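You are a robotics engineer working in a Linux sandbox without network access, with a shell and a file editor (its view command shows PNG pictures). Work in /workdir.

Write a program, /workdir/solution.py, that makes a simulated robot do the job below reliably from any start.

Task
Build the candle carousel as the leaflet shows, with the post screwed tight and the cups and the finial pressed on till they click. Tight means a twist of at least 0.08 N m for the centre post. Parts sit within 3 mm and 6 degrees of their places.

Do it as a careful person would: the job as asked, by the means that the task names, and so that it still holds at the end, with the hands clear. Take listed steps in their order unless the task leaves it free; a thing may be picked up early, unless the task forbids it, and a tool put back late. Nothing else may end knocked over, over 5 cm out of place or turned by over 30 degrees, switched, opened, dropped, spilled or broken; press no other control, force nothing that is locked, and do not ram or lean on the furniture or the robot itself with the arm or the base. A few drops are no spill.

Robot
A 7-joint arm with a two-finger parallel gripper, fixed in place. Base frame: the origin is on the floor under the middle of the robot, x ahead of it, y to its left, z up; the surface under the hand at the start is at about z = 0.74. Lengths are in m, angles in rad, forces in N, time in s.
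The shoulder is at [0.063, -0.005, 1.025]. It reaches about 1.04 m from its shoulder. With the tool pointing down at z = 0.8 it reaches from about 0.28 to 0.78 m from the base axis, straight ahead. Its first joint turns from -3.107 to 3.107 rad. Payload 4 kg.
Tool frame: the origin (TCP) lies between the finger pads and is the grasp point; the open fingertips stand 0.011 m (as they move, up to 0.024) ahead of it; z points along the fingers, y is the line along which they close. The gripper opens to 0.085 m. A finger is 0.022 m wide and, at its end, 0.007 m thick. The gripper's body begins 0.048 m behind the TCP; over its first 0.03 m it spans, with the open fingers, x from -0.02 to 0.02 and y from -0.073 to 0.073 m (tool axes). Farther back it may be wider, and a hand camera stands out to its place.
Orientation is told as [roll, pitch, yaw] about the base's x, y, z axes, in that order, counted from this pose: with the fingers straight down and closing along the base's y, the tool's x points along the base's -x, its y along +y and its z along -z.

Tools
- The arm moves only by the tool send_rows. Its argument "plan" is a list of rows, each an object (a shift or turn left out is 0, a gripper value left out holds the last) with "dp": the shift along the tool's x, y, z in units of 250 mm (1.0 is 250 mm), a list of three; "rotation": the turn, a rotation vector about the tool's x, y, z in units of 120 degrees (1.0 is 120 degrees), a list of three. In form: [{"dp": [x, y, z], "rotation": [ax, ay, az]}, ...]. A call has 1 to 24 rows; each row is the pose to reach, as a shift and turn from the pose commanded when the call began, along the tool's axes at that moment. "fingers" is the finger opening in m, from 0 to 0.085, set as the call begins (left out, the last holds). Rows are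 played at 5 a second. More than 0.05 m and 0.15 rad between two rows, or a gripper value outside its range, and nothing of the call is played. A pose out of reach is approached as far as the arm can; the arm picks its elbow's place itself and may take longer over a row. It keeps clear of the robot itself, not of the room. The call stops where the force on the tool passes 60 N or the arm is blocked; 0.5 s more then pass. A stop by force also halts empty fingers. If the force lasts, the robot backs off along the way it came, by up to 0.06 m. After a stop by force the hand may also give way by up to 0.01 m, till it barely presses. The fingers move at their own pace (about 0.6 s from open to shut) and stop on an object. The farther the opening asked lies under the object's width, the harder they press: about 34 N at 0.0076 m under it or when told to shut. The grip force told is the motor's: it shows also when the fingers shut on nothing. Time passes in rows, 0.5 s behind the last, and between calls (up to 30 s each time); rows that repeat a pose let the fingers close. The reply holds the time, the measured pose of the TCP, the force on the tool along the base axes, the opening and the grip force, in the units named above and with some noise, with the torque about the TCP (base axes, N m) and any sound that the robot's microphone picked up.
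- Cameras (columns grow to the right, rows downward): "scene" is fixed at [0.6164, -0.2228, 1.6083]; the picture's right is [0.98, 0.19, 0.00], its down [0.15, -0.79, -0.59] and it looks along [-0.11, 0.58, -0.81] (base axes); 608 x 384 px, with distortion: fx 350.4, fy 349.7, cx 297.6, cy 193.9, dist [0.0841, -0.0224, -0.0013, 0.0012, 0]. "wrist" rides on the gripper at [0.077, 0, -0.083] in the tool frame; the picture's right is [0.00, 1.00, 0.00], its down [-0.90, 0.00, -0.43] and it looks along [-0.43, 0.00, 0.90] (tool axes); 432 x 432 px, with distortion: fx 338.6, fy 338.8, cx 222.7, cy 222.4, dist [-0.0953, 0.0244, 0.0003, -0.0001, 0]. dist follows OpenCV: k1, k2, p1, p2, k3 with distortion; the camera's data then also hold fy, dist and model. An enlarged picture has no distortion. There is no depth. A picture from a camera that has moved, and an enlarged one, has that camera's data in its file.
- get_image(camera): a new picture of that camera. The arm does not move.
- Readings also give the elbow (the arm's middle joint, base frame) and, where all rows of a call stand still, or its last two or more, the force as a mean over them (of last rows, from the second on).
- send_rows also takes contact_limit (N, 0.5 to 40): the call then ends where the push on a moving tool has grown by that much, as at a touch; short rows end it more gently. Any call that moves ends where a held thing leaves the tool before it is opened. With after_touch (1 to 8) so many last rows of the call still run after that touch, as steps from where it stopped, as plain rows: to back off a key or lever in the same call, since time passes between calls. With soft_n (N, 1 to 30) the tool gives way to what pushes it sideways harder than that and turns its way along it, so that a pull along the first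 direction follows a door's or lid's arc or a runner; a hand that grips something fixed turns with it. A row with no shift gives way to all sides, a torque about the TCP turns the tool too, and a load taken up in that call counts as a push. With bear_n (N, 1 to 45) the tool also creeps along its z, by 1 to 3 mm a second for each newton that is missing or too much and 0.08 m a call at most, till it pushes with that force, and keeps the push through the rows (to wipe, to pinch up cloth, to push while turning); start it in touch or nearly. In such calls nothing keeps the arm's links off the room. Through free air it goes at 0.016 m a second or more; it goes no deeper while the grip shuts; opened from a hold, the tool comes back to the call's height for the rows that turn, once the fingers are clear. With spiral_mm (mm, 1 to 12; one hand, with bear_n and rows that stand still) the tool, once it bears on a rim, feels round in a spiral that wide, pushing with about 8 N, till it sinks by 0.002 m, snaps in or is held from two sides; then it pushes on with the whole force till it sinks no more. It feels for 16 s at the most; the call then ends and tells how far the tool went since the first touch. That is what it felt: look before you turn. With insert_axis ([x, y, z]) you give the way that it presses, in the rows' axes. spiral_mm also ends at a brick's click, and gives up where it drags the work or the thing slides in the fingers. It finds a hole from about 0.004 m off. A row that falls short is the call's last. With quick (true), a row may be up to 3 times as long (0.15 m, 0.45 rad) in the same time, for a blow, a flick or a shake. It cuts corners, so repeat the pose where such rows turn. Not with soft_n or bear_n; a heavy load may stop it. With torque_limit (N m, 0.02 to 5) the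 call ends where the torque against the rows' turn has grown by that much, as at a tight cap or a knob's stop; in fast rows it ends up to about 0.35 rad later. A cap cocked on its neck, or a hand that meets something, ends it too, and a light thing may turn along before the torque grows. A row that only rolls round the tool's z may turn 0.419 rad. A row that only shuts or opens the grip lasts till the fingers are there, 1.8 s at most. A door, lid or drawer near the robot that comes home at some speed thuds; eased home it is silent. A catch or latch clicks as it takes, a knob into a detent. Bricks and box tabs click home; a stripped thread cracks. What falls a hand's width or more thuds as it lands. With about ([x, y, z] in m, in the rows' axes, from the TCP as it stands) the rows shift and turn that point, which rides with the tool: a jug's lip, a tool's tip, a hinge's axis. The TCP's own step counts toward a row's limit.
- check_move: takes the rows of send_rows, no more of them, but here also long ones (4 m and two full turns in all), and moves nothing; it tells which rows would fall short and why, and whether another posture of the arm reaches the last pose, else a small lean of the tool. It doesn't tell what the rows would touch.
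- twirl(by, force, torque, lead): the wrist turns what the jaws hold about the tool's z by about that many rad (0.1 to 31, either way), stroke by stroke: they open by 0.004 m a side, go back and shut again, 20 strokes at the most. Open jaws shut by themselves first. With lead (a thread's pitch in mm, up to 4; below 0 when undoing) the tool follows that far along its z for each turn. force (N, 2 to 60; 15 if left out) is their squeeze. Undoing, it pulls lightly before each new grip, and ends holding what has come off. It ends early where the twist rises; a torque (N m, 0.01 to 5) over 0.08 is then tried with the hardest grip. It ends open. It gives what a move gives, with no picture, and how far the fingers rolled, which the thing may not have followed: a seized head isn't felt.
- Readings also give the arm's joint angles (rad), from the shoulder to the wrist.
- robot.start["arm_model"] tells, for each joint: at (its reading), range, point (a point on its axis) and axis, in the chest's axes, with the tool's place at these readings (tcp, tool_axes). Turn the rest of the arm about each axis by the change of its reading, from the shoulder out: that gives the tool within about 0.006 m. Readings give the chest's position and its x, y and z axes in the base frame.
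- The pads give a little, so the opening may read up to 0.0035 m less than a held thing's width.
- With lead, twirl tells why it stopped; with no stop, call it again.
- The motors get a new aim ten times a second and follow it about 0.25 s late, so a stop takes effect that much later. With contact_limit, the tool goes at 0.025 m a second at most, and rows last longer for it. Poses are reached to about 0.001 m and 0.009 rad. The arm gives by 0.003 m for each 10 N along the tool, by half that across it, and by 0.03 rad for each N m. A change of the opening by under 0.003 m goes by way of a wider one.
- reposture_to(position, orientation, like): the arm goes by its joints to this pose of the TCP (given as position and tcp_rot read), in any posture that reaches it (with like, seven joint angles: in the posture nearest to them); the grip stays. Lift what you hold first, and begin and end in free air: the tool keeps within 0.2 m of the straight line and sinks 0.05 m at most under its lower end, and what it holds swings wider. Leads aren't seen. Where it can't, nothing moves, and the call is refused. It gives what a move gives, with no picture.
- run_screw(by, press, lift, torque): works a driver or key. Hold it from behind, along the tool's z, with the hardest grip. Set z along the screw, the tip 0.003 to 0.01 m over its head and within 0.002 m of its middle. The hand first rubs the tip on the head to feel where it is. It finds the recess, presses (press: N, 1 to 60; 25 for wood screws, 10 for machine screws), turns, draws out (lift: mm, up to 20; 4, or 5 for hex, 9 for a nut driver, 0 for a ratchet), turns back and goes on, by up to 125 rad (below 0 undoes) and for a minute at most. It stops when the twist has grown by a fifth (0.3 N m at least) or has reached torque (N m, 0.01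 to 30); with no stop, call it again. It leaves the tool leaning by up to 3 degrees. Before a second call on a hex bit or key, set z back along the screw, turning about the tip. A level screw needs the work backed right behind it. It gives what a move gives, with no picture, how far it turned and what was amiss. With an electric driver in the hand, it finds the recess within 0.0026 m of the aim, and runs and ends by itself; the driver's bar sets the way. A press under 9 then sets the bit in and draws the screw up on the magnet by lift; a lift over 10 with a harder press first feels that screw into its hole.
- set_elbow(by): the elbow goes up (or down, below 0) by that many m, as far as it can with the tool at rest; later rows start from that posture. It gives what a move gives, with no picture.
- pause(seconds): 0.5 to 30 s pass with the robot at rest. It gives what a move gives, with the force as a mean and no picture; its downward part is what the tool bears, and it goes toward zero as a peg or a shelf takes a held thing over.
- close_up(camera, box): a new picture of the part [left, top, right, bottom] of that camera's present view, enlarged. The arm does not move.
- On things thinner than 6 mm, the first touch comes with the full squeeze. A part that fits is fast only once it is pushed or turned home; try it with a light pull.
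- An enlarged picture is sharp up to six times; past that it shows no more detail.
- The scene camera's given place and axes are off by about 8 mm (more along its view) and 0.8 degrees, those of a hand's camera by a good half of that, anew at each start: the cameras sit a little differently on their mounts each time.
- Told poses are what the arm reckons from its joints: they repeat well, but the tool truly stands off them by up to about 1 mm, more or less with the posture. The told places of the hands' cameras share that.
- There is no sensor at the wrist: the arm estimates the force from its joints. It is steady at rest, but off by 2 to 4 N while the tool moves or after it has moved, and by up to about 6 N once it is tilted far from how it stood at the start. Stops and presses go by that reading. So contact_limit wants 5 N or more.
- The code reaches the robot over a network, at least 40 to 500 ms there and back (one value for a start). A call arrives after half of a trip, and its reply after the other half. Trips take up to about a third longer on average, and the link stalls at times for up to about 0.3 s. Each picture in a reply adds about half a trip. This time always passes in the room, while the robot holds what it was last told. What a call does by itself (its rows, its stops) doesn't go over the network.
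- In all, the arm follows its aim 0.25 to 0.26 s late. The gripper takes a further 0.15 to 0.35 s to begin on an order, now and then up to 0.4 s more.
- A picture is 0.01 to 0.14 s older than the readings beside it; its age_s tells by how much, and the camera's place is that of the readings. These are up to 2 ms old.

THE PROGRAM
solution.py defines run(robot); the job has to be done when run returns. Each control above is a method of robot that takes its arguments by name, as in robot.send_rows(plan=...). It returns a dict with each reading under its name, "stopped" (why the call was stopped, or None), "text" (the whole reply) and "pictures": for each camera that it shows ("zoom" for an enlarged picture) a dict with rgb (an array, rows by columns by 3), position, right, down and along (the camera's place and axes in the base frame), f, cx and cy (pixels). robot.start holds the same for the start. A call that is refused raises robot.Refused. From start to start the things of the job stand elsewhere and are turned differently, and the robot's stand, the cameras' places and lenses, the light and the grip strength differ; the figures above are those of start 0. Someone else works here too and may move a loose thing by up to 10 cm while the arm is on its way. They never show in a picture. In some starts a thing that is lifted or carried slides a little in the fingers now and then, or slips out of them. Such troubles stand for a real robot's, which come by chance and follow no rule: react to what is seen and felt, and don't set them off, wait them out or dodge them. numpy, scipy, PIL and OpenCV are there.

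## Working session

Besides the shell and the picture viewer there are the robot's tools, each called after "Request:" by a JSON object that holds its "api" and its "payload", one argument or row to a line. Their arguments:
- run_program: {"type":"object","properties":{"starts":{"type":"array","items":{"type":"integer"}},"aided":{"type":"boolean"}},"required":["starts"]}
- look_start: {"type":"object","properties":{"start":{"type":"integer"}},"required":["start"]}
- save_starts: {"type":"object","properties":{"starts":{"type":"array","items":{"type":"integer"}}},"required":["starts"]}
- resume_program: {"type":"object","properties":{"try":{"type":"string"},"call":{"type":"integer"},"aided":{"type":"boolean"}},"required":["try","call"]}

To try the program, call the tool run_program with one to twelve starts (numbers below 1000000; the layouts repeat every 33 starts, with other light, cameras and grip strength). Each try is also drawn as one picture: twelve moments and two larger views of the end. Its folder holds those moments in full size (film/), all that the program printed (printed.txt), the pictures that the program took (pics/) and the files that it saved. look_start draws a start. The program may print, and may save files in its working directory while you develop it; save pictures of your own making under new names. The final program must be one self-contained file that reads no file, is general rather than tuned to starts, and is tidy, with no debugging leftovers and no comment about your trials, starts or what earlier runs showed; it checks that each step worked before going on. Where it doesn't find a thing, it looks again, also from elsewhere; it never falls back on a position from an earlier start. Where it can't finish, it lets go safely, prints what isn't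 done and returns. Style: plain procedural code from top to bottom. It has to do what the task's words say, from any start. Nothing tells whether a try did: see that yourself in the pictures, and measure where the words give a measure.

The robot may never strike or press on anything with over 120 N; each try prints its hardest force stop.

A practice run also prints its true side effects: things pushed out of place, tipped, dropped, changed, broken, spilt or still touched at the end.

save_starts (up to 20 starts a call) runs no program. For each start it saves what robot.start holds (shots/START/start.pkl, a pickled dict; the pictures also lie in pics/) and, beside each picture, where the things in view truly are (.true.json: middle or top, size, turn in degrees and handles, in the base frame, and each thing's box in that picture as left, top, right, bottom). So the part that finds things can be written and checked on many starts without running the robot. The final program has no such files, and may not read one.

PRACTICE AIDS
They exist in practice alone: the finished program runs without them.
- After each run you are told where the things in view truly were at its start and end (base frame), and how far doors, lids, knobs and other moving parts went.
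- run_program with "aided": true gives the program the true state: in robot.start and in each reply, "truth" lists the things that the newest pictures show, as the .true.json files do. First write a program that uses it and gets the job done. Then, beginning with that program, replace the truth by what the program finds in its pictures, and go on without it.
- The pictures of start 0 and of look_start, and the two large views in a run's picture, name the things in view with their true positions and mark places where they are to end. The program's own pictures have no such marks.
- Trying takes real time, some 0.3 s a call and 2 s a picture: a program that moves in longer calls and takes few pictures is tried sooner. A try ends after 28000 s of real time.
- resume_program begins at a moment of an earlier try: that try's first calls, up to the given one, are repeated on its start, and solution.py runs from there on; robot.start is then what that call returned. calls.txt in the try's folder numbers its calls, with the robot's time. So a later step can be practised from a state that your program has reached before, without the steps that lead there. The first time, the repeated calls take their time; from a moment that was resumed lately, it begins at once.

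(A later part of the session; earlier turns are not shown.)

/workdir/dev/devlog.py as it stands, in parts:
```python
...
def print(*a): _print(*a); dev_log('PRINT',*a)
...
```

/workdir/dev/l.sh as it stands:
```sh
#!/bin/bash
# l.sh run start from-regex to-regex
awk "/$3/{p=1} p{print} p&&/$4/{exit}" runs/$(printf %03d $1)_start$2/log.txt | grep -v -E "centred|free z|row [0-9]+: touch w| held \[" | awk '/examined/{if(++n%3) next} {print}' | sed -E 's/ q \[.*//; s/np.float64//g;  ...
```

```bash
cd /workdir; cat dev/src/3_motion.py; sed -n 1,110p dev/src/1_head.py
```

```text
# ---------------------------------------------------------------- moving

class Mishap(Exception):
    """A step went wrong and has to be tried anew."""


class BadGrip(Mishap):
    """The held part has to be put back and taken anew."""


def note(reading):
    """Takes in a reply. The commanded pose is not told, so it is tracked from the measured one."""
    p = reading['position'] - world['reading error']
    R = Rotation.from_euler('xyz', reading['tcp_rot']).as_matrix() @ FINGERS_DOWN
    aim, axes = world.get('aim', (p, R))
    drift, twist = p - aim, turn_vector(R @ axes.T)
    drift *= np.where(np.abs(drift) > 0.0012, 1, 0.25)
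    twist *= 1 if np.linalg.norm(twist) > 0.014 else 0.25
    world.update(reading=reading, p=p, R=R, aim=(aim + drift, turn(twist) @ axes))
    if any(sound in str(reading.get('heard')) for sound in ('snap', 'click')):
        world['fast'] = True
    dev_reading(reading)  #D
    return reading


def play(poses, **options):
    """Sends poses as rows, with more between them where need be; notices when a held part is gone."""
    poses = [row for a, b in zip([world['aim']] + poses, poses) for row in straight(a, b, 0.049)]
    for first in range(0, len(poses), 24):
        rows = poses[first:first + 24]
        start, axes = world['aim']
        plan = [{'dp': ((p - start) @ axes / 0.25).tolist(), 'rotation': (turn_vector(axes.T @ R) / THIRD).tolist()}
                for p, R in rows]
        reading = world['robot'].send_rows(plan=plan, **options)
        world['aim'] = rows[-1]
        note(reading)
        if world['held'] and (reading['width'] < world['held']['width'] - 0.005 or 'left the tool' in reading['text']):
            lose_part()
        if reading['stopped'] or not reached(*rows[-1], 0.004, 0.02):
            break
    return reading


def reached(p, R, distance, angle):
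    return np.linalg.norm(world['p'] - p) < distance and np.linalg.norm(turn_vector(R.T @ world['R'])) < angle


def lose_part():
    kind = world['held']['kind']
    world['held'] = None
    raise Mishap(f'the {kind} slipped out of the fingers')


def straight(start, end, step):
    """The poses after the first on the straight way from one pose to another."""
    way, twist = end[0] - start[0], turn_vector(end[1] @ start[1].T)
    count = int(max(np.linalg.norm(way) / step, np.linalg.norm(twist) / 0.14)) + 1
    return [(start[0] + way * s, turn(twist * s) @ start[1]) for s in np.arange(1, count + 1) / count]


def move(p, R, step=0.03, **options):
    return play(straight(world['aim'], (p, R), step) + [(p, R)], **options)


def shift(by, step=0.02, **options):
    p, R = world['aim']
    return move(p + by, R, max(step, np.linalg.norm(by) / 22), **options)


def lift(height, step=0.015, **options):
    p, R = world['aim']
    rows = thinned([leaned(at, R, at) for at in np.linspace(p, p + height * UP, 60)], step)
    return play(rows + rows[-1:], **options)


def set_fingers(opening):
    return play([world['aim']], fingers=opening)['width']


def centre_over(target, point=np.zeros(3)):
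    """Brings a point that rides with the tool over a target, as well as the arm's steps allow."""
    for _ in range(3):
        error = (target - world['p'] - world['R'] @ point) * (1, 1, 0)
        if np.abs(error).max() < 0.00062:
            break
        shift(0.75 * error)
    dev_log('  centred', (target - world['p'] - world['R'] @ point)[:2] * 1e3)  #D


def lined_up(p, R):
    """Whether a pose lies about straight over or under the tool, and is turned like it."""
    return reached(np.r_[p[:2], world['p'][2]], R, 0.02, 0.1)


def wrist_of(p, R):
    return p - HAND_LENGTH * R[:, 2]


def forearm_to(wrist):
    """The forearm's direction with the elbow up."""
    span = np.linalg.norm(wrist - SHOULDER)
    bend = np.arccos(np.clip((span ** 2 + FOREARM ** 2 - UPPER_ARM ** 2) / (2 * span * FOREARM), -1, 1))
    return turn(bend * level(bearing(wrist) + np.pi / 2)) @ unit(wrist - SHOULDER)


def near_mast(wrist):
    """Whether the forearm comes too near the housing on top of the robot's mast."""
    offsets = wrist - np.linspace(0, FOREARM, 12)[:, None] * forearm_to(wrist) - MAST_HEAD
    return np.linalg.norm(np.minimum(offsets, (np.inf, np.inf, 0)), axis=1).min() < 0.153


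def wrist_angles(p, R):
    """The forearm's twist, the wrist's bend and the hand's roll for a tool pose with the elbow up."""
    wrist = wrist_of(p, R)
    forearm = forearm_to(wrist)
    hinge = unit(np.cross(forearm, R[:, 2]))
    twist, bend = np.arccos(np.clip([hinge @ level(bearing(wrist) + np.pi / 2), forearm @ R[:, 2]], -1, 1))
    return twist, bend, np.arctan2(hinge @ R[:, 0], -hinge @ R[:, 1])


def wrist_roll(p, R, spare=0.0):
    """The last joint's angle for a tool pose; infinite if the arm cannot take the pose."""
    twist, bend, roll = wrist_angles(p, R)
    span = np.linalg.norm(wrist_of(p, R) - SHOULDER)
    possible = 0.27 + spare < span < REACH - spare and 0.25 + 3 * spare < bend < 1.9 - 3 * spare and twist < 2.2
    return roll if possible and not near_mast(wrist_of(p, R)) else np.inf


def raise_elbow():
    """Brings the elbow back up if it has wandered out to one side."""
    aside = level(bearing(wrist_of(world['p'], world['R'])) + np.pi / 2)
    if abs((world['reading']['elbow'] - SHOULDER) @ aside) > 0.1:
        dev_log('ELBOW', (world['reading']['elbow'] - SHOULDER) @ aside, np.array(world['reading']['joint angles']), world['p'] * 1e3)  #D
        note(world['robot'].set_elbow(by=0.3))
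        dev_log('ELBOW now', (world['reading']['elbow'] - SHOULDER) @ aside, np.array(world['reading']['joint angles']), world['p'] * 1e3)  #D


def right_posture():
    """Takes the arm to its usual posture if the wrist or the shoulder is flipped over."""
    joints = world['reading']['joint angles']
    if joints[5] > 0 and abs(joints[2]) < 1.3:
        return
    lift(max(TABLE + 0.36 - world['p'][2], 0.01), 0.03)
    angle = min(float(bearing(world['p'])), 1.1)
    for radius, height in ((0.42, 0.1), (0.5, 0.2), (0.35, 0.25), (0.55, 0.08)):
        try:
            note(world['robot'].reposture_to(position=(SHOULDER + radius * level(angle) + height * UP).tolist(),
                                             orientation=[0, 0, wrap(angle + np.pi)],
                                             like=[angle, 0.3, 0, 1.4, 0, 1.4, 0]))
            dev_log('PRINT reposture', np.array(joints), np.array(world['reading']['joint angles']))  #D
            return
        except world['robot'].Refused as refusal:
            print(f'Trying another posture: {refusal}')


def leaned(p, R, pivot):
    """The pose, leaned about a pivot till it is within the arm's span and the wrist's bend, and clear of the mast."""
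    outward = level(bearing(p))
    for _ in range(110):
        wrist = wrist_of(p, R)
        span = np.linalg.norm(wrist - SHOULDER)
        if span > REACH or forearm_to(wrist) @ R[:, 2] < np.cos(1.95):
            toward = -outward
        elif span < 0.265 or (wrist - SHOULDER) @ outward < 0.18:
            toward = outward
        elif near_mast(wrist):
            toward = level(0)
        else:
            break
        step = turn(0.01 * np.cross(UP, toward))
        p, R = pivot + step @ (p - pivot), step @ R
    return p, R


def carried(held, p, R):
    """A part, given in the tool's frame, as it stands in the room."""
    return dict(held, p=p + R @ held['p'], R=R @ held['R'])


def in_hand(thing, p, R):
    return dict(thing, p=(thing['p'] - p) @ R, R=R.T @ thing['R'])


def all_but(thing):
    return [other for other in world['built'] + world['loose'] if other is not thing]


def obstacles(without=None):
    """Points on everything that is known to stand on the table."""
    points = [surface(thing) for thing in all_but(without)] + [np.zeros((0, 3))]
    return np.vstack(points + ([leaflet_face(40, 26)] if world['leaflet'] else []))


def clutter(height):
    """Points over the table cells that show something unknown."""
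    return table_grid()[world['cover'] == 2] + height * UP


def box_distance(points, boxes):
    outside = np.maximum(np.maximum(boxes[:, None, 0] - points, points - boxes[:, None, 1]), 0)
    return np.sqrt((outside ** 2).sum(2).min(initial=1.0))


def clearance(p, R, opening, points, held=None):
    """The least distance of some points from the hand and the part in it."""
    local = (points - p) @ R
    local[:, 1] = np.abs(local[:, 1])
    local = local[(np.abs(local - (0.02, 0, -0.16)) < (0.12, 0.11, 0.22)).all(1)]
    radial = np.c_[np.hypot(local[:, 0], local[:, 1]), local[:, 2]]
    room = min(box_distance(local, hand_boxes(opening)), box_distance(radial, WRIST_DRUMS))
    if held:
        part, size = carried(held, p, R), PARTS[held['kind']]
        local = (points - part['p']) @ part['R']
        radial = np.c_[np.hypot(local[:, 0], local[:, 1]), local[:, 2]]
        room = min(room, box_distance(radial, np.array([[(0, 0), (size['radius'], size['height'])]])))
    return room


def thinned(poses, step=0.044):
    """As few of the poses, after the first, as the limits of a row allow."""
    rows = [poses[0]]
    for pose, (p, R) in zip(poses[1:], poses[2:]):
        if np.linalg.norm(p - rows[-1][0]) > step or np.trace(R @ rows[-1][1].T) < 1 + 2 * np.cos(0.135):
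            rows.append(pose)
    return rows[1:] + poses[-1:]


def arc(p, R):
    """Poses from here round the robot to a goal, turning the way that keeps the last joint in range.

    Where the wrist would flip over, the fingers are turned straight down for the middle of the way.
    """
    start, axes = world['aim']
    rolls = world['reading']['joint angles'][6], np.nan_to_num(wrist_roll(p, R), posinf=0)
    first, last = [bearing(at) + roll + wrap(heading_of(pose) - bearing(at) - roll)
                   for at, pose, roll in zip((start, p), (axes, R), rolls)]
    rest = turn_vector(axes.T @ turn(UP * (first - last)) @ R)
    ends = np.array([(apart(at, SHOULDER), bearing(at), at[2]) for at in (start, p)])
    shares = np.linspace(0, 1, 300)
    way = [(SHOULDER * (1, 1, 0) + radius * level(angle) + z * UP,
            turn(UP * (last - first) * s) @ axes @ turn(rest * s))
           for s, (radius, angle, z) in zip(shares, np.linspace(*ends, len(shares)))]
    if max(wrist_angles(*pose)[0] for pose in way[::3]) < 2.3:
        return way
    dev_log('  righted way')  #D
    return [(at, turn(min(1, 5 * s, 5 - 5 * s) * turn_vector(shortest_turn(pose[:, 2], -UP))) @ pose)
            for s, (at, pose) in zip(shares, way)]


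def travel(p, R, **options):
    """Goes to a pose by the lowest way that keeps clear of everything."""
    way = arc(p, R)
    points = np.vstack([obstacles(), clutter(0.035 if world['held'] else 0.11)])
    opening = max(world['reading']['width'], options.get('fingers', 0))
    for floor in min(way[0][0][2], p[2]) + np.arange(0, 0.4, 0.02):
        over = [(at + max(floor - at[2], 0) * UP, axes) for at, axes in way]
        rows = thinned([leaned(at, axes, at) for at, axes in over])
        if all(clearance(*pose, opening, points, world['held']) > 0.022 for pose in over[:1] + rows):
            break
    up, down = [thinned([leaned(at, a[1], at) for at in np.linspace(a[0], b[0], 60)], 0.035)
                if a[0][2] != b[0][2] else [] for a, b in ((way[0], over[0]), (over[-1], way[-1]))]
    if any(clearance(*pose, options.get('fingers', opening), obstacles()) == 0 for pose in down):
        raise Mishap('there is no room for the hand')
    reading = play(up + rows + down + [leaned(p, R, p)], **options)
    if reading['stopped'] or not reached(*leaned(p, R, p), 0.02, 0.2):
        raise Mishap('the arm did not get where it was sent')
    raise_elbow()


def viewpoint(point, heading, tilt, distance):
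    """A tool pose from which the hand camera sees a point clear of the fingers."""
    R = hand_axes(heading, tilt)
    p = point - R @ (LENS + distance * unit(LENS_AXES @ (0, -0.15, 1)))
    points = np.vstack([obstacles(), clutter(0.11)])
    while clearance(*leaned(p, R, point), WIDE_OPEN, points) < 0.025:
        p = p + 0.02 * unit(p + R @ LENS - point)
    return leaned(p, R, point)


"""Build the candle carousel: post, three cups, three tealights, fan, finial, three drops.

The hand camera surveys the table and is calibrated on the carousel's foot. Each part is found by
its colour, measured by fitting its outline, measured again in the hand, put in its place under a
force limit, and looked at once more when the fingers are clear. The post is twirled down by its
shank and then pulled tight by its collar.
"""
import cv2
import numpy as np
from scipy.ndimage import gaussian_filter1d
from scipy.optimize import least_squares
from scipy.spatial.transform import Rotation

TABLE = 0.74
UP = np.array([0.0, 0.0, 1.0])
THIRD = 2 * np.pi / 3

SHOULDER = np.array([0.06, 0.0, 1.025])
UPPER_ARM, FOREARM, HAND_LENGTH = 0.4208, 0.3143, 0.3095
REACH = 0.72
MAST_HEAD = np.array([-0.055, 0.154, 1.43])
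WIDE_OPEN = 0.085
WRIST_DRUMS = np.array([[(0, -0.2), (0.038, -0.104)], [(0, -0.36), (0.047, -0.15)]])
FINGERS_DOWN = np.diag([-1.0, 1.0, -1.0])
LENS = np.array([0.077, 0.0, -0.083])
LENS_AXES = Rotation.from_euler('zy', (np.pi / 2, -0.445)).as_matrix()

# Turned shapes as (radius, height) in mm, from the bottom round to the top.
PROFILES = {
    'foot': [(86, 0), (86, 13), (84, 15), (0, 15)],
    'stud': [(3, 15), (3, 25.2), (2, 28), (0, 28)],
    'peg': [(3.95, 15), (3.95, 23), (3, 24), (0, 24)],
    'post': [(0, 0), (12.6, 0), (12.6, 26), (6, 32), (6, 114), (2, 118), (2, 138), (1.2, 140), (0, 140)],
    'cup': [(0, 0), (13, 0), (13, 13.5), (22.47, 13.5), (22.47, 24), (20.27, 24)],
    'tealight': [(0, 0), (18, 0), (19, 1), (19, 18), (0, 18)],
    'wax': [(18.37, 17.8), (0, 17.8)],
    'tin': [(0, 0), (18, 0)],
    'fan': [(8, 9), (8, 36), (3, 36), (3, 43), (2, 44), (0, 44)],
    'ring': [(4.4, 6), (8, 6), (8, 10), (4.4, 10), (4.4, 6)],
    'finial': [(0, 0), (8.9, 0), (9.85, 10), (9.45, 16.8), (6.3, 26.2), (0.8, 36), (0, 36)],
    'drop': [(0, 0), (0.7, 0), (3, 9), (3.5, 16), (3.5, 44), (7.17, 48), (7.17, 59), (4, 63), (0, 63)],
    'head': [(3.5, 28), (3.5, 44), (7.17, 48), (7.17, 59), (4, 63), (0, 63)],
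}
BLADE = np.array([(10, 2.7, 9), (62.1, 19.4, 15.9), (68.1, -0.2, 8), (62, -19.8, 0.2), (10, -2.8, 7)]) / 1000
PEG_CIRCLE, RING_CIRCLE = 0.056, 0.086
COLLAR = dict(width=0.0255, gape=0.04, tips=0.004)

# count: pieces in the kit; stock: a part's height over the table as it is supplied;
# width: across the grip; gape: finger opening round it; tips: height of the fingertips on it;
# seat: its height when built in; travel: its way from first touch down to the seat;
# lying: its slant when it has fallen over; holds: where it may be taken then, as (height, width).
PARTS = {
    'foot': dict(count=1, colour='white', radius=0.086, height=0.028, stock=0.0),
    'fan': dict(count=1, colour='brass', radius=0.094, height=0.044, stock=0.0205, width=0.016, gape=0.034,
                tips=0.016, seat=0.1355, travel=0.0205, lying=0.3, holds=[(0.028, 0.016)]),
    'post': dict(count=1, colour='brass', radius=0.013, height=0.140, stock=0.012, width=0.012, gape=0.034,
                 tips=0.081, seat=0.016, travel=0.012, lying=1.64, holds=[(0.055, 0.012), (0.09, 0.012)]),
    'cup': dict(count=3, colour='brass', radius=0.0225, height=0.024, stock=0.0, width=0.045, gape=0.060,
                tips=0.009, seat=0.016, travel=0.008, lying=1.4, holds=[(0.018, 0.045)]),
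    'tealight': dict(count=3, colour='red', radius=0.019, height=0.018, stock=0.0, width=0.038, gape=0.053,
                     tips=0.009, seat=0.032, travel=0.008, lying=1.57, holds=[(0.012, 0.038)]),
    'drop': dict(count=3, colour='teal', radius=0.007, height=0.063, stock=0.006, width=0.0144, gape=0.030,
                 tips=0.0505, seat=0.098, travel=0.0475, lying=1.465, holds=[(0.054, 0.0144), (0.028, 0.007)]),
    'finial': dict(count=1, colour='orange', radius=0.010, height=0.036, stock=0.0, width=0.0196, gape=0.036,
                   tips=0.004, seat=0.1715, travel=0.008, lying=1.63, holds=[(0.0125, 0.0196)]),
}
ORDER = ('post', 'cup', 'tealight', 'fan', 'finial', 'drop')
TRIES_PER_STEP = 7
FREE_FIT = [0.01, 0.01, 0.01, 0.01, 0.01, 0.1]

# All that is known at the moment: readings, the commanded pose, the camera's error, the things.
world = {}


# ---------------------------------------------------------------- geometry

def turn(vector):
    return Rotation.from_rotvec(vector).as_matrix()


def turn_vector(matrix):
    return Rotation.from_matrix(matrix).as_rotvec()


def unit(vector):
    return vector / (np.linalg.norm(vector, axis=-1, keepdims=True) + 1e-15)


def wrap(angle, period=2 * np.pi):
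    return (angle + period / 2) % period - period / 2


def level(angle):
    return np.array([np.cos(angle), np.sin(angle), 0.0])


def bearing(p):
    return np.arctan2(p[1] - SHOULDER[1], p[0] - SHOULDER[0])


def apart(p, q):
    return np.hypot(p[0] - q[0], p[1] - q[1])


def yaw_of(R):
    return np.arctan2(R[1, 0] - R[0, 1], R[0, 0] + R[1, 1])


def slant_of(R):
    return np.arccos(np.clip(R[2, 2], -1, 1))
```

```bash
cd /workdir; python3 dev/tw.py 41; cat dev/tw.py; for s in 147 165; do echo == $s; bash dev/l.sh 41 $s "collar" "STEP cup 1|placing" | cut -c1-220 | head -30; done
```

```text
041_start146 30.3 13.8/5 11.0/6T 0.0/2T
041_start147 41.5 16.1/6 8.8/5T 0.0/2T
041_start148 26.5 16.9/6 7.9/5T 0.0/2T
041_start149 27.2 16.8/6 7.9/5T 0.0/2T
041_start150 34.6 13.8/5 11.0/6T 0.0/2T
041_start151 20.4 15.7/6 8.8/5T 0.0/2T
041_start165 0 15.7/6 8.8/5T 0.0/2T
041_start166 33.8 14.8/6 10.1/6T 0.0/2T
041_start167 34.5 18.0/6 6.3/4T 0.0/2T
041_start168 22.7 13.6/5 11.0/6T 0.0/2T
041_start169 31.0 13.4/5 11.3/6T 0.0/2T
041_start170 33.8 14.0/5 11.3/6T 0.0/2T
import glob,re,sys
for f in sorted(glob.glob(f'runs/{int(sys.argv[1]):03d}*/log.txt')):
    t=open(f).read().split('\n')
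    idx=[i for i,l in enumerate(t) if 'fingers rolled' in l]
    if not idx: continue
    g=[float(m.group(1)) for l in t[:idx[0]] for m in [re.search(r' w 0.01\d+ g ([0-9.]+)',l)] if m]
    def s(l):
        m=re.search(r'rolled: ([-0-9.]+) \| strokes: (\d+)(.*?) w 0',l); st=m.group(3)
        return f"{float(m.group(1)):.1f}/{m.group(2)}"+('T' if 'asked' in st else 'H'+re.search(r'about ([0-9.]+)',st).group(1) if 'too hard' in st else st[:30])
    print(f[5:-8],g[-1] if g else 0,' '.join(s(t[i]) for i in idx))
== 147
c115 collar 0.0129 tilt -0.8000 roll -0.7009
c120 stroke 0.0255 20.7000 [2.4, 0.3, 0.4] [0.752, 0.96, 0.103, 1.614, -1.044, 1.08, -0.621]
c122 POST [('foot', -106.0), ('post', -59.0)]
c125 stroke 0.0255 21.8000 [1.9, 0.6, -4.4] [0.752, 0.958, 0.103, 1.621, -1.049, 1.075, -0.625]
c127 POST [('foot', -115.0), ('post', -68.0)]
c128 STEP cup 0 cpu 53.8215
c128 grip 0.0118 roll -1.6586 tilt 0.0000 0.0450 True [0. 0. 0.04]
c130 v47 wide cup [456. 548.8 739.8] slant 0.0 sc 0.93 m 0.96 |T d [ 1. 0.8 -0.2] tilt 0 moved [ 1.05 -0.06 0.2 ] 0.0deg
c130 grip 0.0118 roll -1.6561 tilt 0.0000 0.0450 True [0. 0. 0.04]
c132 v48 near cup [455.8 548.7 739.8] slant 0.1 sc 0.93 m 0.99 |T d [ 0.8 0.7 -0.2] tilt 0 moved [-0.12 0.21 0.02] 0.1deg
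c136 v49 gripped cup [455.7 548.6 739.7] slant 0.1 sc 0.93 m 0.91 |T d [ 0.7 0.6 -0.3] tilt 0 moved [0.04 0.1 0.1 ] 0.1deg
c137 placing 0.0117 roll -1.8532 tilt -0.0032
== 165
c59 collar 0.0121 tilt -0.6800 roll -1.2153
c65 stroke 0.0261 31.3000 [1.3, 1.6, 2.0] [0.391, 0.955, -0.239, 1.543, -1.021, 0.379, -1.326]
c67 POST [('foot', -71.0), ('post', -54.0)]
c71 stroke 0.0261 30.4000 [3.0, 3.2, 1.5] [0.389, 0.955, -0.239, 1.543, -1.023, 0.384, -1.326]
c73 POST [('foot', -74.0), ('post', -57.0)]
c74 STEP cup 0 cpu 16.3990
c74 grip -0.0011 roll -1.0214 tilt 0.1500 0.0450 True [0. 0. 0.04]
c76 v22 wide cup [455.8 618.5 739.8] slant 0.0 sc 0.91 m 0.78 |T d [-0.2 -0.5 -0.2] tilt 0 moved [ 0.28 -0.23 0.23] 0.0deg
c76 grip 0.0002 roll -1.0228 tilt 0.1500 0.0450 True [0. 0. 0.04]
c78 v23 near cup [456.4 618.5 739.8] slant 0.0 sc 0.91 m 0.01 |T d [-54.6 -79.5 -0.2] tilt 0 moved [ 0.56 -0. -0. ] 0.0deg
c85 v26 examined cup [455.8 618.5 739.8] slant 0.0 m 0.00 |T d [-55.2 -79.5 -0.2] tilt 0 moved [0. 0. 0.] 0.0deg
c85 PRINT Trying again: the cup is not where it was
c90 v28 carousel foot [553.3 466.8 740.9] slant 0.0 m 0.62 |T d [ 0.3 -0.2 0.9] tilt 0 moved [-0.81 -3.97 -0.04] 0.0deg
c90 v28 refound foot [553.5 466.3 740.8] slant 0.0 m 0.00 |T d [ 0.5 -0.7 0.8] tilt 0
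c91 v29 seated cup [607.2 482.1 755.6] slant 2.0 sc 0.04 m 0.07 |T d [217.6 57.9 15.6] tilt 0 moved [0. 0.06 1.26] 2.0deg
c93 v30 seated cup [607.1 481.8 751.2] slant 1.2 sc 0.03 m 0.08 |T d [217.2 58. 11.2] tilt 0 moved [ 0. -0.25 5.68] 1.2deg
c95 v31 seated cup [607.3 482.3 762.3] slant 0.4 sc 0.02 m 0.03 |T d [217.4 58.3 22.3] tilt 0 moved [ 0.21 -0.08 -5.52] 0.4deg
c97 v32 seated cup [608.4 482.1 756.8] slant 0.5 sc 0.03 m 0.05 |T d [218.5 58.1 16.8] tilt 0 moved [ 0.4 -1.16 0.04] 0.5deg
c98 v33 seated cup [512.8 505. 763.4] slant 2.1 sc 0.31 m 0.05 |T d [122.4 81.2 23.4] tilt 0 moved [-0.17 0.08 -6.6 ] 2.1deg
c100 v34 seated cup [513.3 504.9 750. ] slant 1.3 sc 0.03 m 0.07 |T d [123.1 81. 10. ] tilt 0 moved [ 0.18 -0.38 6.85] 1.3deg
c102 v35 seated cup [512.3 505.6 766.8] slant 0.9 sc 0.03 m 0.07 |T d [122.4 81.8 26.8] tilt 0 moved [ 0.11 -0.91 -9.93] 0.9deg
c104 v36 seated cup [512.7 504.9 764.4] slant 0.9 sc 0.03 m 0.06 |T d [122.9 80.8 24.4] tilt 0 moved [ 0.15 -0.11 -7.6 ] 0.9deg
c105 v37 seated cup [540.6 411.6 756.6] slant 0.7 sc 0.02 m 0.08 |T d [150.6 -12.3 16.6] tilt 0 moved [-0.41 -0.11 0.26] 0.7deg
c107 v38 seated cup [540.4 411.6 762.3] slant 0.5 sc 0.03 m 0.08 |T d [150.3 -12.5 22.3] tilt 0 moved [-0.25 -0.19 -5.45] 0.5deg
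c109 v39 seated cup [539.8 412.3 750.6] slant 1.7 sc 0.03 m 0.07 |T d [149.8 -12.1 10.6] tilt 0 moved [-0.07 -0.64 6.22] 1.7deg
c111 v40 seated cup [540.2 411.8 761.4] slant 0.7 sc 0.03 m 0.03 |T d [150.1 -12.1 21.4] tilt 0 moved [ 0.07 0.07 -4.61] 0.7deg
c117 survey 0.1515 1.2800 leaflet (array([0.74, 0.56, 0.74]), (0.767944870877505)) missing []
c117 fan [887.8 243.4 760.5] slant 0.0 sc 0.64 m 0.92 |T d [10.8 11.4 -0.5] tilt 0
c117 cup [510.8 697.2 740. ] slant 0.0 sc 0.80 m 0.88 |T d [-0.2 -0.8 -0. ] tilt 0
c117 cup [390.5 424.1 740. ] slant 0.0 sc 0.89 m 0.76 |T d [0.5 0.1 0. ] tilt 0
```

```bash
cd /workdir; cat dev/s.sh dev/l.sh dev/ed.py dev/build.py; ls dev; grep -n "def dev_post" -A14 dev/*.py | head -40
```

```text
#!/bin/bash
for d in runs/$(printf %03d $1)_start${2:-*}; do echo "== $d"; grep -E "PRINT|SLID|NOT|>>" $d/log.txt | grep -v -E ">> heard: snap w|row [0-9]+: touch w|touch \| heard: snap w|snap \| stopped in row [0-9]+: touch|fingers rolled|arm can: row 1 w|N w 0|slipped out|heard: thud|>> (heard: snap . )?stops so far: [0-9]+ w" | sed -E 's/ sc [0-9.]+ / /; s/np.float64//; s/ q \[.*//; s/Trying again: //' | cut -c1-230; done
#!/bin/bash
# l.sh run start from-regex to-regex
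awk "/$3/{p=1} p{print} p&&/$4/{exit}" runs/$(printf %03d $1)_start$2/log.txt | grep -v -E "centred|free z|row [0-9]+: touch w| held \[" | awk '/examined/{if(++n%3) next} {print}' | sed -E 's/ q \[.*//; s/np.float64//g; s/ yaw [-0-9.]+//g; s/ sc 0.00//; s/ +/ /g; s/^\[[0-9]+ (c[0-9]+)\]/\1/' | cut -c1-170
H='dev/src/1_head.py'; V='dev/src/2_vision.py'; M='dev/src/3_motion.py'; S='dev/src/4_survey.py'; B='dev/src/5_build.py'
def sub(f,a,b):
    s=open(f).read(); assert s.count(a)==1,(f,a,s.count(a)); open(f,'w').write(s.replace(a,b))
def fn(f,name,new):
    import re
    s=open(f).read(); m=re.search(r'^def %s\(.*?(?=^\S|\Z)'%name,s,re.S|re.M); assert m,name
    m=re.compile(r'^def %s\(.*?\n(?=\n\n\S|\s*\Z)'%name,re.S|re.M).search(s)
    rest=s[m.end():] if new else s[m.end():].lstrip('\n')
    open(f,'w').write(s[:m.start()]+new.lstrip('\n')+rest)
Z='dev/src/6_main.py'
import sys,glob,re
mode=sys.argv[1] if len(sys.argv)>1 else 'dev'
s='\n\n\n'.join(open(f).read().strip('\n') for f in sorted(glob.glob('dev/src/*.py')))+'\n'
if mode=='final': s=''.join(l for l in s.splitlines(True) if not l.rstrip().endswith('#D'))
else: s+='\n\n'+open('dev/devlog.py').read()
for extra in sys.argv[2:]: s+='\n'+open(extra).read()
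open('solution.py','w').write(s); compile(s,'solution.py','exec'); print(len(s.splitlines()),'lines')
build.py
cal.py
cal2.py
cal3.py
cal4.py
cal5.py
cal6.py
col.py
devlog.py
e1.py
e2.py
e3.py
e4.py
e5.py
e6.py
e7.py
ed.py
handpic.py
l.sh
lib0.py
lint.py
mont.py
off.py
p.sh
pk.py
resume.py
resume2.py
s.sh
show.py
slip.py
slip2.py
src
src_v15
src_v16
src_v17
src_v18
src_v19
src_v20
src_v21
src_v22
src_v23
src_v24
src_v25
t1.py
t2.py
t3.py
t4.py
t5.py
t6.py
tab.py
tw.py
vis0.py
dev/devlog.py:63:def dev_post():
dev/devlog.py-64-    v=look(built('post')[0]['p']+0.013*UP,0.03)
dev/devlog.py-65-    dev_log('  POST',[(x['name'][-4:],x['yaw']) for x in v['truth'] or [] if 'post' in x['name'] or 'foot' in x['name']])
```

```bash
cd /workdir; for d in runs/04[01]*/; do echo "$d $(grep -E "collar |stroke |POST " $d/log.txt | sed -E 's/^\[[0-9]+ c[0-9]+\] +//; s/ \[[-0-9., ]+\] \[.*//; s/np.float64//g; s/ roll.*//' | tr '\n' ' ' | tr -d "()[]',")"; grep -m1 -o -E "foot.{0,200}" $d/log.txt >/dev/null; done; ls runs/041_start147 | head -30; grep -E "lens .*misfit" runs/041_start147/log.txt | tail -1
```

```text
runs/040_start107/ collar 0.0132 tilt -0.8000 stroke 0.0255 12.3000 POST foot -109.0 post -69.0 stroke 0.0255 12.4000 POST foot -109.0 post -69.0 
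runs/040_start116/ collar 0.0130 tilt -0.8000 stroke 0.0259 14.2000 POST foot 46.0 post -62.0 stroke 0.0259 16.0000 POST foot 46.0 post -62.0 
runs/040_start132/ collar 0.0118 tilt -0.8000 stroke 0.0255 19.9000 POST foot -70.0 post -53.0 stroke 0.0255 19.9000 POST foot -70.0 post -53.0 
runs/040_start136/ collar 0.0125 tilt -0.6800 stroke 0.0257 30.1000 POST foot -135.0 post -43.0 stroke 0.0257 30.1000 POST foot -135.0 post -43.0 
runs/040_start138/ collar 0.0136 tilt -0.8000 stroke 0.0256 29.0000 POST foot 50.0 post -81.0 stroke 0.0256 29.0000 POST foot 50.0 post -81.0 
runs/040_start139/ collar 0.0132 tilt -0.8000 stroke 0.0255 30.6000 POST foot -48.0 post -49.0 stroke 0.0260 31.0000 POST foot -48.0 post -49.0 
runs/040_start141/ collar 0.0123 tilt -0.8000 stroke 0.0260 31.9000 POST foot -43.0 post -59.0 stroke 0.0260 31.8000 POST foot -43.0 post -59.0 
runs/040_start142/ collar 0.0129 tilt -0.6800 stroke 0.0255 19.0000 POST foot 6.0 post -84.0 stroke 0.0255 19.6000 POST foot 6.0 post -84.0 
runs/040_start143/ collar 0.0133 tilt -0.8000 stroke 0.0255 38.7000 POST foot -40.0 post -60.0 stroke 0.0255 38.5000 POST foot -40.0 post -60.0 
runs/040_start144/ collar 0.0131 tilt -0.8000 stroke 0.0256 23.2000 POST foot -48.0 post -30.0 stroke 0.0256 21.4000 POST foot -48.0 post -30.0 
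runs/040_start145/ collar 0.0124 tilt -0.8000 stroke 0.0260 14.0000 POST foot -4.0 post -99.0 stroke 0.0260 14.4000 POST foot -4.0 post -99.0 
runs/040_start84/ collar 0.0130 tilt -0.8000 stroke 0.0259 18.2000 POST foot -54.0 post -59.0 stroke 0.0259 18.4000 POST foot -54.0 post -59.0 
runs/041_start146/ collar 0.0130 tilt -0.8000 stroke 0.0257 29.8000 POST foot -54.0 post -43.0 stroke 0.0257 16.9000 POST foot -54.0 post -43.0 
runs/041_start147/ collar 0.0129 tilt -0.8000 stroke 0.0255 20.7000 POST foot -106.0 post -59.0 stroke 0.0255 21.8000 POST foot -115.0 post -68.0 
runs/041_start148/ collar 0.0131 tilt -0.8000 stroke 0.0255 26.2000 POST foot 131.0 post -64.0 stroke 0.0255 26.4000 POST foot 131.0 post -64.0 
runs/041_start149/ collar 0.0135 tilt -0.8000 stroke 0.0256 21.2000 POST foot 46.0 post -48.0 stroke 0.0256 21.5000 POST foot 46.0 post -48.0 
runs/041_start150/ collar 0.0131 tilt -0.8000 stroke 0.0256 20.7000 POST foot -54.0 post -43.0 stroke 0.0252 21.1000 POST foot -54.0 post -43.0 
runs/041_start151/ collar 0.0132 tilt -0.8000 stroke 0.0256 20.5000 POST foot 155.0 post -47.0 stroke 0.0259 19.2000 POST foot 155.0 post -47.0 
runs/041_start165/ collar 0.0121 tilt -0.6800 stroke 0.0261 31.3000 POST foot -71.0 post -54.0 stroke 0.0261 30.4000 POST foot -74.0 post -57.0 
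runs/041_start166/ collar 0.0120 tilt -0.8000 stroke 0.0258 21.9000 POST foot -44.0 post -45.0 stroke 0.0258 21.7000 POST foot -44.0 post -45.0 
runs/041_start167/ collar 0.0129 tilt -0.8000 stroke 0.0257 33.6000 POST foot 99.0 post -98.0 stroke 0.0257 32.7000 POST foot 98.0 post -98.0 
runs/041_start168/ collar 0.0130 tilt -0.8000 stroke 0.0257 23.1000 POST foot -47.0 post -34.0 stroke 0.0257 23.5000 POST foot -47.0 post -34.0 
runs/041_start169/ collar 0.0125 tilt -0.6800 stroke 0.0257 18.0000 POST foot -135.0 post -44.0 stroke 0.0257 22.3000 POST foot -135.0 post -44.0 
runs/041_start170/ collar -0.1011 tilt -0.8000 
calls.txt
film
film.png
first.pkl
log.txt
pics
printed.txt
solution.py
state_128.pkl
state_197.pkl
state_21.pkl
state_229.pkl
state_265.pkl
state_290.pkl
state_317.pkl
state_337.pkl
state_359.pkl
state_383.pkl
state_405.pkl
state_437.pkl
state_458.pkl
state_482.pkl
state_49.pkl
state_506.pkl
state_531.pkl
v000.pkl
v000_survey.jpg
v001.pkl
v001_survey.jpg
v002.pkl
[44 c21] lens [ 0.45 -0.75  1.58 -7.65  1.01 -2.31] misfit 1.2824 foot [279.1 480.5 740.3] yaw 108.7 slant 0.0 sc 0.00 m 0.00 |T d [0.1 0.5 0.3] yaw -101.0 tilt 0
```

```bash
cd /workdir; grep -h -E "refound" runs/03[5-9]*/log.txt runs/04*/log.txt | python3 -c "
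import sys,re
import numpy as np
E=[]
for l in sys.stdin:
    m=re.search(r'yaw ([-0-9.]+) slant.*T d \[(.*?)\] yaw ([-0-9.]+)',l)
    if m:
        d=[float(x) for x in m.group(2).split()]
        E.append((d[0],d[1],(float(m.group(1))-float(m.group(3))+30+60)%120-60))
E=np.array(E); print(len(E)); np.set_printoptions(suppress=True,precision=1,linewidth=200); print(np.sort(E[:,2])); print(np.sort(np.hypot(E[:,0],E[:,1])))
"; grep -n "^def find(" -A28 dev/src/2_vision.py; grep -n "^def peg_yaw" -A22 dev/src/2_vision.py; grep -n "^def standing_poses" -A12 dev/src/2_vision.py;  grep -n "^def best_fit" -A12 dev/src/2_vision.py; grep -n "^def refine" -A50 dev/src/2_vision.py
```

```text
27
[-0.8 -0.7 -0.5 -0.3 -0.3 -0.3 -0.2 -0.2 -0.2 -0.1 -0.1 -0.1 -0.1  0.   0.1  0.1  0.1  0.1  0.1  0.2  0.3  0.3  0.4  0.4  0.4  0.5  0.5]
[0.1 0.4 0.4 0.4 0.4 0.5 0.5 0.5 0.6 0.7 0.7 0.8 0.8 0.9 0.9 0.9 1.  1.  1.1 1.1 1.1 1.3 1.3 1.3 1.4 1.6 1.7]
380:def find(kind, view, known, poses, upright=True):
381-    """All the things of a kind that a view shows besides the known ones, the best first."""
382-    evidence, sway = colour_evidence(kind, view, known, upright), 0.005 if upright else 0.05
383-    _, _, stats, centres = cv2.connectedComponentsWithStats(grow(evidence > 0.5, 2).astype(np.uint8))
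384-    found = []
385-    for (_, _, wide, tall, area), centre in zip(stats[1:], centres[1:]):
386-        spot = back_project(view, centre, TABLE + 0.02)
387-        size = pixel_size(view, spot)
388-        if apart(spot, SHOULDER) > 1.05 or area * size ** 2 < 0.6 * PARTS[kind]['radius'] ** 2:
389-            continue
390-        guesses = []
391-        for floor in (0, 0.016, 0.04) if over_foot(new_thing(kind, spot)) else (0,):
392-            slid = []
393-            for height, R in poses:
394-                to_middle = R[:, 2] * PARTS[kind]['height'] / 2
395-                p = back_project(view, centre, TABLE + floor + height + to_middle[2]) - to_middle
396-                slid.append(slide_onto(new_thing(kind, p, R), view, evidence, min(max(wide, tall) / 2 + 4, 100)))
397-            guesses += sorted((g for g in slid if g['score'] > 0.42), key=lambda g: -g['score'])[:3]
398-        if kind == 'foot':
399-            guesses = [dict(g, R=turn(UP * peg_yaw(g, view))) for g in guesses]
400-        fits = [refine(g, [view], [0.01, 0.01, sway / 10, sway, sway, 0.2], reach=max(0.003, size_of(kind) / 15),
401-                       others=known) for g in guesses]
402-        for fit in fits:
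403-            fit['score'] = best_overlap(fit, view, evidence, 0)[0]
404-        fits = [fit for fit in fits if fit['score'] > 0.45 and fit['match'] > 0.45]
405-        found += sorted(fits, key=merit_of)[-1:]
406-    return sorted(found, key=merit_of, reverse=True)
407-
408-
372:def peg_yaw(foot, view):
373-    """The foot's turn, from where the circle of its pegs is not white."""
374-    pixels = project(view, foot['p'] + circle(PEG_CIRCLE, 0.02, 360))
375-    dark = 1.0 * lookup(~view['colours']['white'] & ~view['fingers'], pixels)
376-    marks = dark + lookup(view['colours']['brass'], pixels)
377-    return np.radians(gaussian_filter1d(marks.reshape(3, 120).sum(0), 3, mode='wrap').argmax())
378-
379-
380-def find(kind, view, known, poses, upright=True):
381-    """All the things of a kind that a view shows besides the known ones, the best first."""
382-    evidence, sway = colour_evidence(kind, view, known, upright), 0.005 if upright else 0.05
383-    _, _, stats, centres = cv2.connectedComponentsWithStats(grow(evidence > 0.5, 2).astype(np.uint8))
384-    found = []
385-    for (_, _, wide, tall, area), centre in zip(stats[1:], centres[1:]):
386-        spot = back_project(view, centre, TABLE + 0.02)
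387-        size = pixel_size(view, spot)
388-        if apart(spot, SHOULDER) > 1.05 or area * size ** 2 < 0.6 * PARTS[kind]['radius'] ** 2:
389-            continue
390-        guesses = []
391-        for floor in (0, 0.016, 0.04) if over_foot(new_thing(kind, spot)) else (0,):
392-            slid = []
393-            for height, R in poses:
394-                to_middle = R[:, 2] * PARTS[kind]['height'] / 2
357:def standing_poses(kind):
358-    """The ways a part stands as it is supplied, as (height over the table, axes).
359-
360-    Till the camera is calibrated, the foot may seem to stand higher or lower than it does.
361-    """
362-    errors = (0, -0.013, 0.013) if kind == 'foot' and not world['built'] else (0,)
363-    return [(PARTS[kind]['stock'] + error, R) for error in errors for R in attitudes(kind, [0])]
364-
365-
366-def fallen_poses(kind):
367-    lying = PARTS[kind]['lying']
368-    slants = {'fan': [0, lying], 'post': [0, lying], 'cup': [0.96, np.pi], 'tealight': [lying, np.pi]}
369-    return [(-floor_of(new_thing(kind, np.zeros(3), R)), R) for R in attitudes(kind, slants.get(kind, [lying]))]
254:def best_fit(guesses, *args, **options):
255-    """Refines one guess after the other, till one fits beyond doubt, and gives the best."""
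256-    fits = []
257-    for guess in guesses:
258-        fits.append(refine(guess, *args, **options))
259-        if fits[-1]['match'] > 0.85:
260-            break
261-    return max(fits, key=lambda fit: fit['match'])
262-
263-
264-# ---------------------------------------------------------------- finding things
265-
266-def silhouette(thing, view, shape=None):
212:def refine(thing, views, freedom, axes=np.eye(3), pivot=0.0, reach=0.003, others=()):
213-    """Fits a thing's outline to the edges in the views.
214-
215-    freedom: how far it may be off along and about the given axes, at the pivot's height on its axis.
216-    The result has 'match', the share of its outline that lies on edges, and 'spread', its covariance.
217-    """
218-    fit = dict(thing, match=0.0, spread=np.eye(6))
219-    anchor = point_on(thing, pivot)
220-    whiten = np.kron(np.eye(2), axes.T) / np.array(freedom)[:, None]
221-    for share in (1, 1, 0.7, 0.5, 0.3, 0.15, 0, 0):
222-        centre = point_on(fit, pivot)
223-        rows = [whiten]
224-        wanted = [-whiten @ np.r_[centre - anchor, turn_vector(fit['R'] @ thing['R'].T)]]
225-        on_edge = []
226-        for view in views:
227-            points, tangents = visible_edges(fit, view, others)
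228-            if len(points) < 6:
229-                continue
230-            points, tangents = points @ fit['R'].T + fit['p'], tangents @ fit['R'].T
231-            pixels = project(view, points)
232-            normals = unit(project(view, points + 1e-5 * tangents) - pixels)[:, ::-1] * (-1, 1)
233-            span = np.clip(round(share * reach / pixel_size(view, middle_of(fit))), 2, 30)
234-            rgb = view['rgb']
235-            image = rgb[..., 0] - rgb[..., 1] if visible_shape(fit) == 'wax' else rgb
236-            distance, weight = nearest_edges(image, pixels, normals, span)
237-            on_edge.append((weight > 0.35) & (np.abs(distance) < 1.3))
238-            weight = weight / np.sqrt(1 + (distance / (0.4 * span)) ** 2)
239-            slope = np.column_stack([((project(view, points + 1e-5 * d) - pixels) * normals).sum(1) / 1e-5
240-                                     for d in np.eye(3)])
241-            rows.append(np.c_[slope, np.cross(points - centre, slope)] * weight[:, None])
242-            wanted.append(distance * weight)
243-        if not on_edge:
244-            return dict(fit, match=0.0)
245-        rows, wanted = np.vstack(rows), np.concatenate(wanted)
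246-        fit['spread'] = np.linalg.inv(rows.T @ rows)
247-        change = fit['spread'] @ rows.T @ wanted
248-        fit['R'] = turn(change[3:]) @ fit['R']
249-        fit['p'] = centre + change[:3] - fit['R'][:, 2] * pivot
250-        fit['match'] = np.concatenate(on_edge).mean()
251-    return fit
252-
253-
254-def best_fit(guesses, *args, **options):
255-    """Refines one guess after the other, till one fits beyond doubt, and gives the best."""
256-    fits = []
257-    for guess in guesses:
258-        fits.append(refine(guess, *args, **options))
259-        if fits[-1]['match'] > 0.85:
260-            break
261-    return max(fits, key=lambda fit: fit['match'])
262-
```

```bash
cd /workdir; sed -n 1,200p dev/devlog.py; for s in 040_start107 040_start145; do awk '/collar/{p=1} p{print} p&&/STEP/{exit}' runs/$s/log.txt | cut -c1-200; done; sed -n 55,80p runs/040_start107/calls.txt | cut -c1-200
```

```text
import pickle, time
np.set_printoptions(precision=2, suppress=True, linewidth=200)
DEV = dict(n=0, calls=0)
def dev_log(*a):
    s=' '.join(f'{x:.4f}' if isinstance(x, float) else str(x) for x in a)
    with open('log.txt','a') as f: f.write(f"[{world['reading']['clock']:.0f} c{DEV['calls']}] {s}\n")
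def dev_reading(r):
    extra=[l for l in r['text'].split('\n') if not l.startswith(('clock','position','tcp_rot','ft_force','mean force','wrist_torque','width','grasp_force','joint','elbow','chest'))]
    if extra: dev_log('  >>', ' | '.join(extra).replace("the force on the tool changed by as much as was asked; the commanded pose now lies on the row's line, as far along as the tool got",'touch'), 'w', r['width'], 'g', r['grasp_force'], 'q', np.array(r['joint angles']))
NAMES=dict(foot='carousel foot',fan='carousel fan',post='centre post',cup='brass cup',tealight='tealight',drop='hanging drop',finial='flame finial')
def dev_thing(t):
    s=f"{t['kind']} {np.round(t['p']*1e3,1)} yaw {np.degrees(yaw_of(t['R'])):.1f} slant {np.degrees(slant_of(t['R'])):.1f} sc {t.get('score',0):.2f} m {t.get('match',0):.2f}"
    T=[x for x in DEV.get('truth') or [] if x['name']==NAMES[t['kind']]]
    if T:
        x=min(T,key=lambda x:np.linalg.norm(x['centre']-middle_of(t))); s+=f" |T d {np.round((middle_of(t)-x['centre'])*1e3,1)} yaw {x['yaw']} tilt {x['tilt']}"
    return s
def dev_draw(view,things):
    im=view['rgb'][:,:,::-1].astype(np.uint8).copy()
    for t in things:
        X,_=visible_edges(t,view,[o for o in all_but(None)+held_part() if o['kind']!=t['kind'] or np.linalg.norm(o['p']-t['p'])>0.02])
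        for u in project(view,X@t['R'].T+t['p']): cv2.circle(im,tuple(np.round(u*16).astype(int)),8,(0,255,0),-1,cv2.LINE_AA,4)
    return im
def dev_save(tag,view,things):
    cv2.imwrite(f"v{view['n']:03d}_{tag.replace(' ','_')}.jpg",dev_draw(view,things))
def dev_show(tag,views,fits,before=None):
    for v,f in zip(views,fits):
        dev_save(tag,v,[f]); DEV['truth']=v.get('truth')
        d='' if before is None else f" moved {np.round((f['p']-before['p'])@hand_axes(heading_of(world['R']),0)*1e3,2)} {np.degrees(slant_of(before['R'].T@f['R'])):.1f}deg"
        dev_log(f"  v{v['n']}",tag,dev_thing(f)+d)
def dev_survey(views,low,high):
    dev_log('survey',low,high,'leaflet',world['leaflet'],'missing',missing())
    DEV['truth']=sum([v.get('truth') or [] for v in views],[])
    for t in world['loose']: dev_log('   ',dev_thing(t))
    for v in views: dev_save('survey',v,all_but(None))
def dev_state(): return {k:v for k,v in world.items() if k not in ('robot','skins','reading','first pictures')}
def dev_step(kind,slot):
    dev_log('STEP',kind,slot,'cpu',time.process_time(),'q',np.array(world['reading']['joint angles']))
    pickle.dump(dev_state(),open(f"state_{DEV['calls']}.pkl",'wb'))
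_look=look
def look(*a):
    v=_look(*a); v['n']=DEV['n']; DEV['n']+=1; v['truth']=DEV['last'].get('truth')
    d=dict(DEV['last']['pictures']['zoom']); d.update(tp=world['p'],tR=world['R'],width=world['reading']['width'],truth=v['truth'],state={k:x for k,x in dev_state().items() if k!='cover'})
    d['rgb']=cv2.imencode('.png',d['rgb'])[1]
    pickle.dump(d,open(f"v{v['n']:03d}.pkl",'wb')); return v
class DevRobot:
    def __init__(s,r): s.r=r; s.start=r.start; s.Refused=r.Refused
    def __getattr__(s,k):
        f=getattr(s.r,k)
        def g(**kw):
            DEV['calls']+=1; DEV['last']=f(**kw); return DEV['last']
        return g
_run=run; _print=print
def print(*a): _print(*a); dev_log('PRINT',*a)
def run(robot):
    pickle.dump(robot.start['pictures'],open('first.pkl','wb')); _run(DevRobot(robot))
def dev_truth(tag,kind,p):
    v=look(p,0.035); T=[x for x in v['truth'] or [] if x['name']==NAMES[kind]]; r=world['reading']
    x=min(T,key=lambda x:np.linalg.norm(x['centre']-p)) if T else None
    dev_save(tag,v,[]); dev_log(tag,'z',world['p'][2],'F',r['ft_force'],'rot',r['tcp_rot'],x and (x['centre'],x['tilt'],x['foot_top_z']))
def dev_slid(fit,part,pivot):
    d=(point_on(fit,pivot)-point_on(part,pivot)); A=hand_axes(heading_of(world['R']),0); r=np.degrees(turn_vector(fit['R']@part['R'].T))
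    dev_log('  SLID' if np.linalg.norm(d)>0.002 or np.linalg.norm(r)>3 else '  adj',fit['kind'],d@A*1e3,r@A)
def dev_post():
    v=look(built('post')[0]['p']+0.013*UP,0.03)
    dev_log('  POST',[(x['name'][-4:],x['yaw']) for x in v['truth'] or [] if 'post' in x['name'] or 'foot' in x['name']])
[222 c53]   collar 0.0132 tilt -0.8000 roll -0.5247
[228 c55]   centred [ 0.05 -0.01]
[234 c58]   stroke 0.0255 12.3000 [3.1, 2.9, -1.8] [-0.407, 1.016, 0.119, 1.461, -0.789, 1.304, -0.527]
[235 c60]   POST [('foot', -109.0), ('post', -69.0)]
[242 c63]   stroke 0.0255 12.4000 [3.3, 2.6, -1.0] [-0.412, 1.014, 0.108, 1.463, -0.782, 1.299, -0.532]
[243 c65]   POST [('foot', -109.0), ('post', -69.0)]
[247 c66] STEP cup 0 cpu 13.9881 q [-0.4   0.76  0.13  1.4  -0.73  1.53 -0.74]
[184 c43]   collar 0.0124 tilt -0.8000 roll -0.0244
[197 c46]   centred [-0.07 -0.13]
[203 c49]   stroke 0.0260 14.0000 [4.2, -1.8, -1.0] [0.515, 0.846, 0.148, 2.037, 0.705, 0.899, 0.367]
[204 c51]   POST [('foot', -4.0), ('post', -99.0)]
[210 c54]   stroke 0.0260 14.4000 [3.4, 1.6, -1.7] [0.527, 0.843, 0.164, 2.044, 0.7, 0.885, 0.375]
[211 c56]   POST [('foot', -4.0), ('post', -99.0)]
[214 c57] STEP cup 0 cpu 12.5219 q [0.5  0.48 0.13 1.98 0.63 1.24 0.63]
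55 227.9 s send_rows
56 230.3 s send_rows
57 231.6 s send_rows
58 234.2 s send_rows
59 235.4 s send_rows
60 235.6 s close_up
61 237.3 s send_rows
62 238.6 s send_rows
63 242.0 s send_rows
64 243.3 s send_rows
65 243.4 s close_up
66 246.7 s send_rows
67 250.6 s send_rows
68 250.7 s close_up
69 254.4 s send_rows
70 254.5 s close_up
71 256.2 s send_rows
72 257.8 s send_rows
73 259.6 s send_rows
74 260.0 s close_up
75 261.9 s send_rows
76 264.3 s send_rows
77 264.5 s close_up
78 264.9 s close_up
79 267.4 s send_rows
80 267.5 s close_up
```

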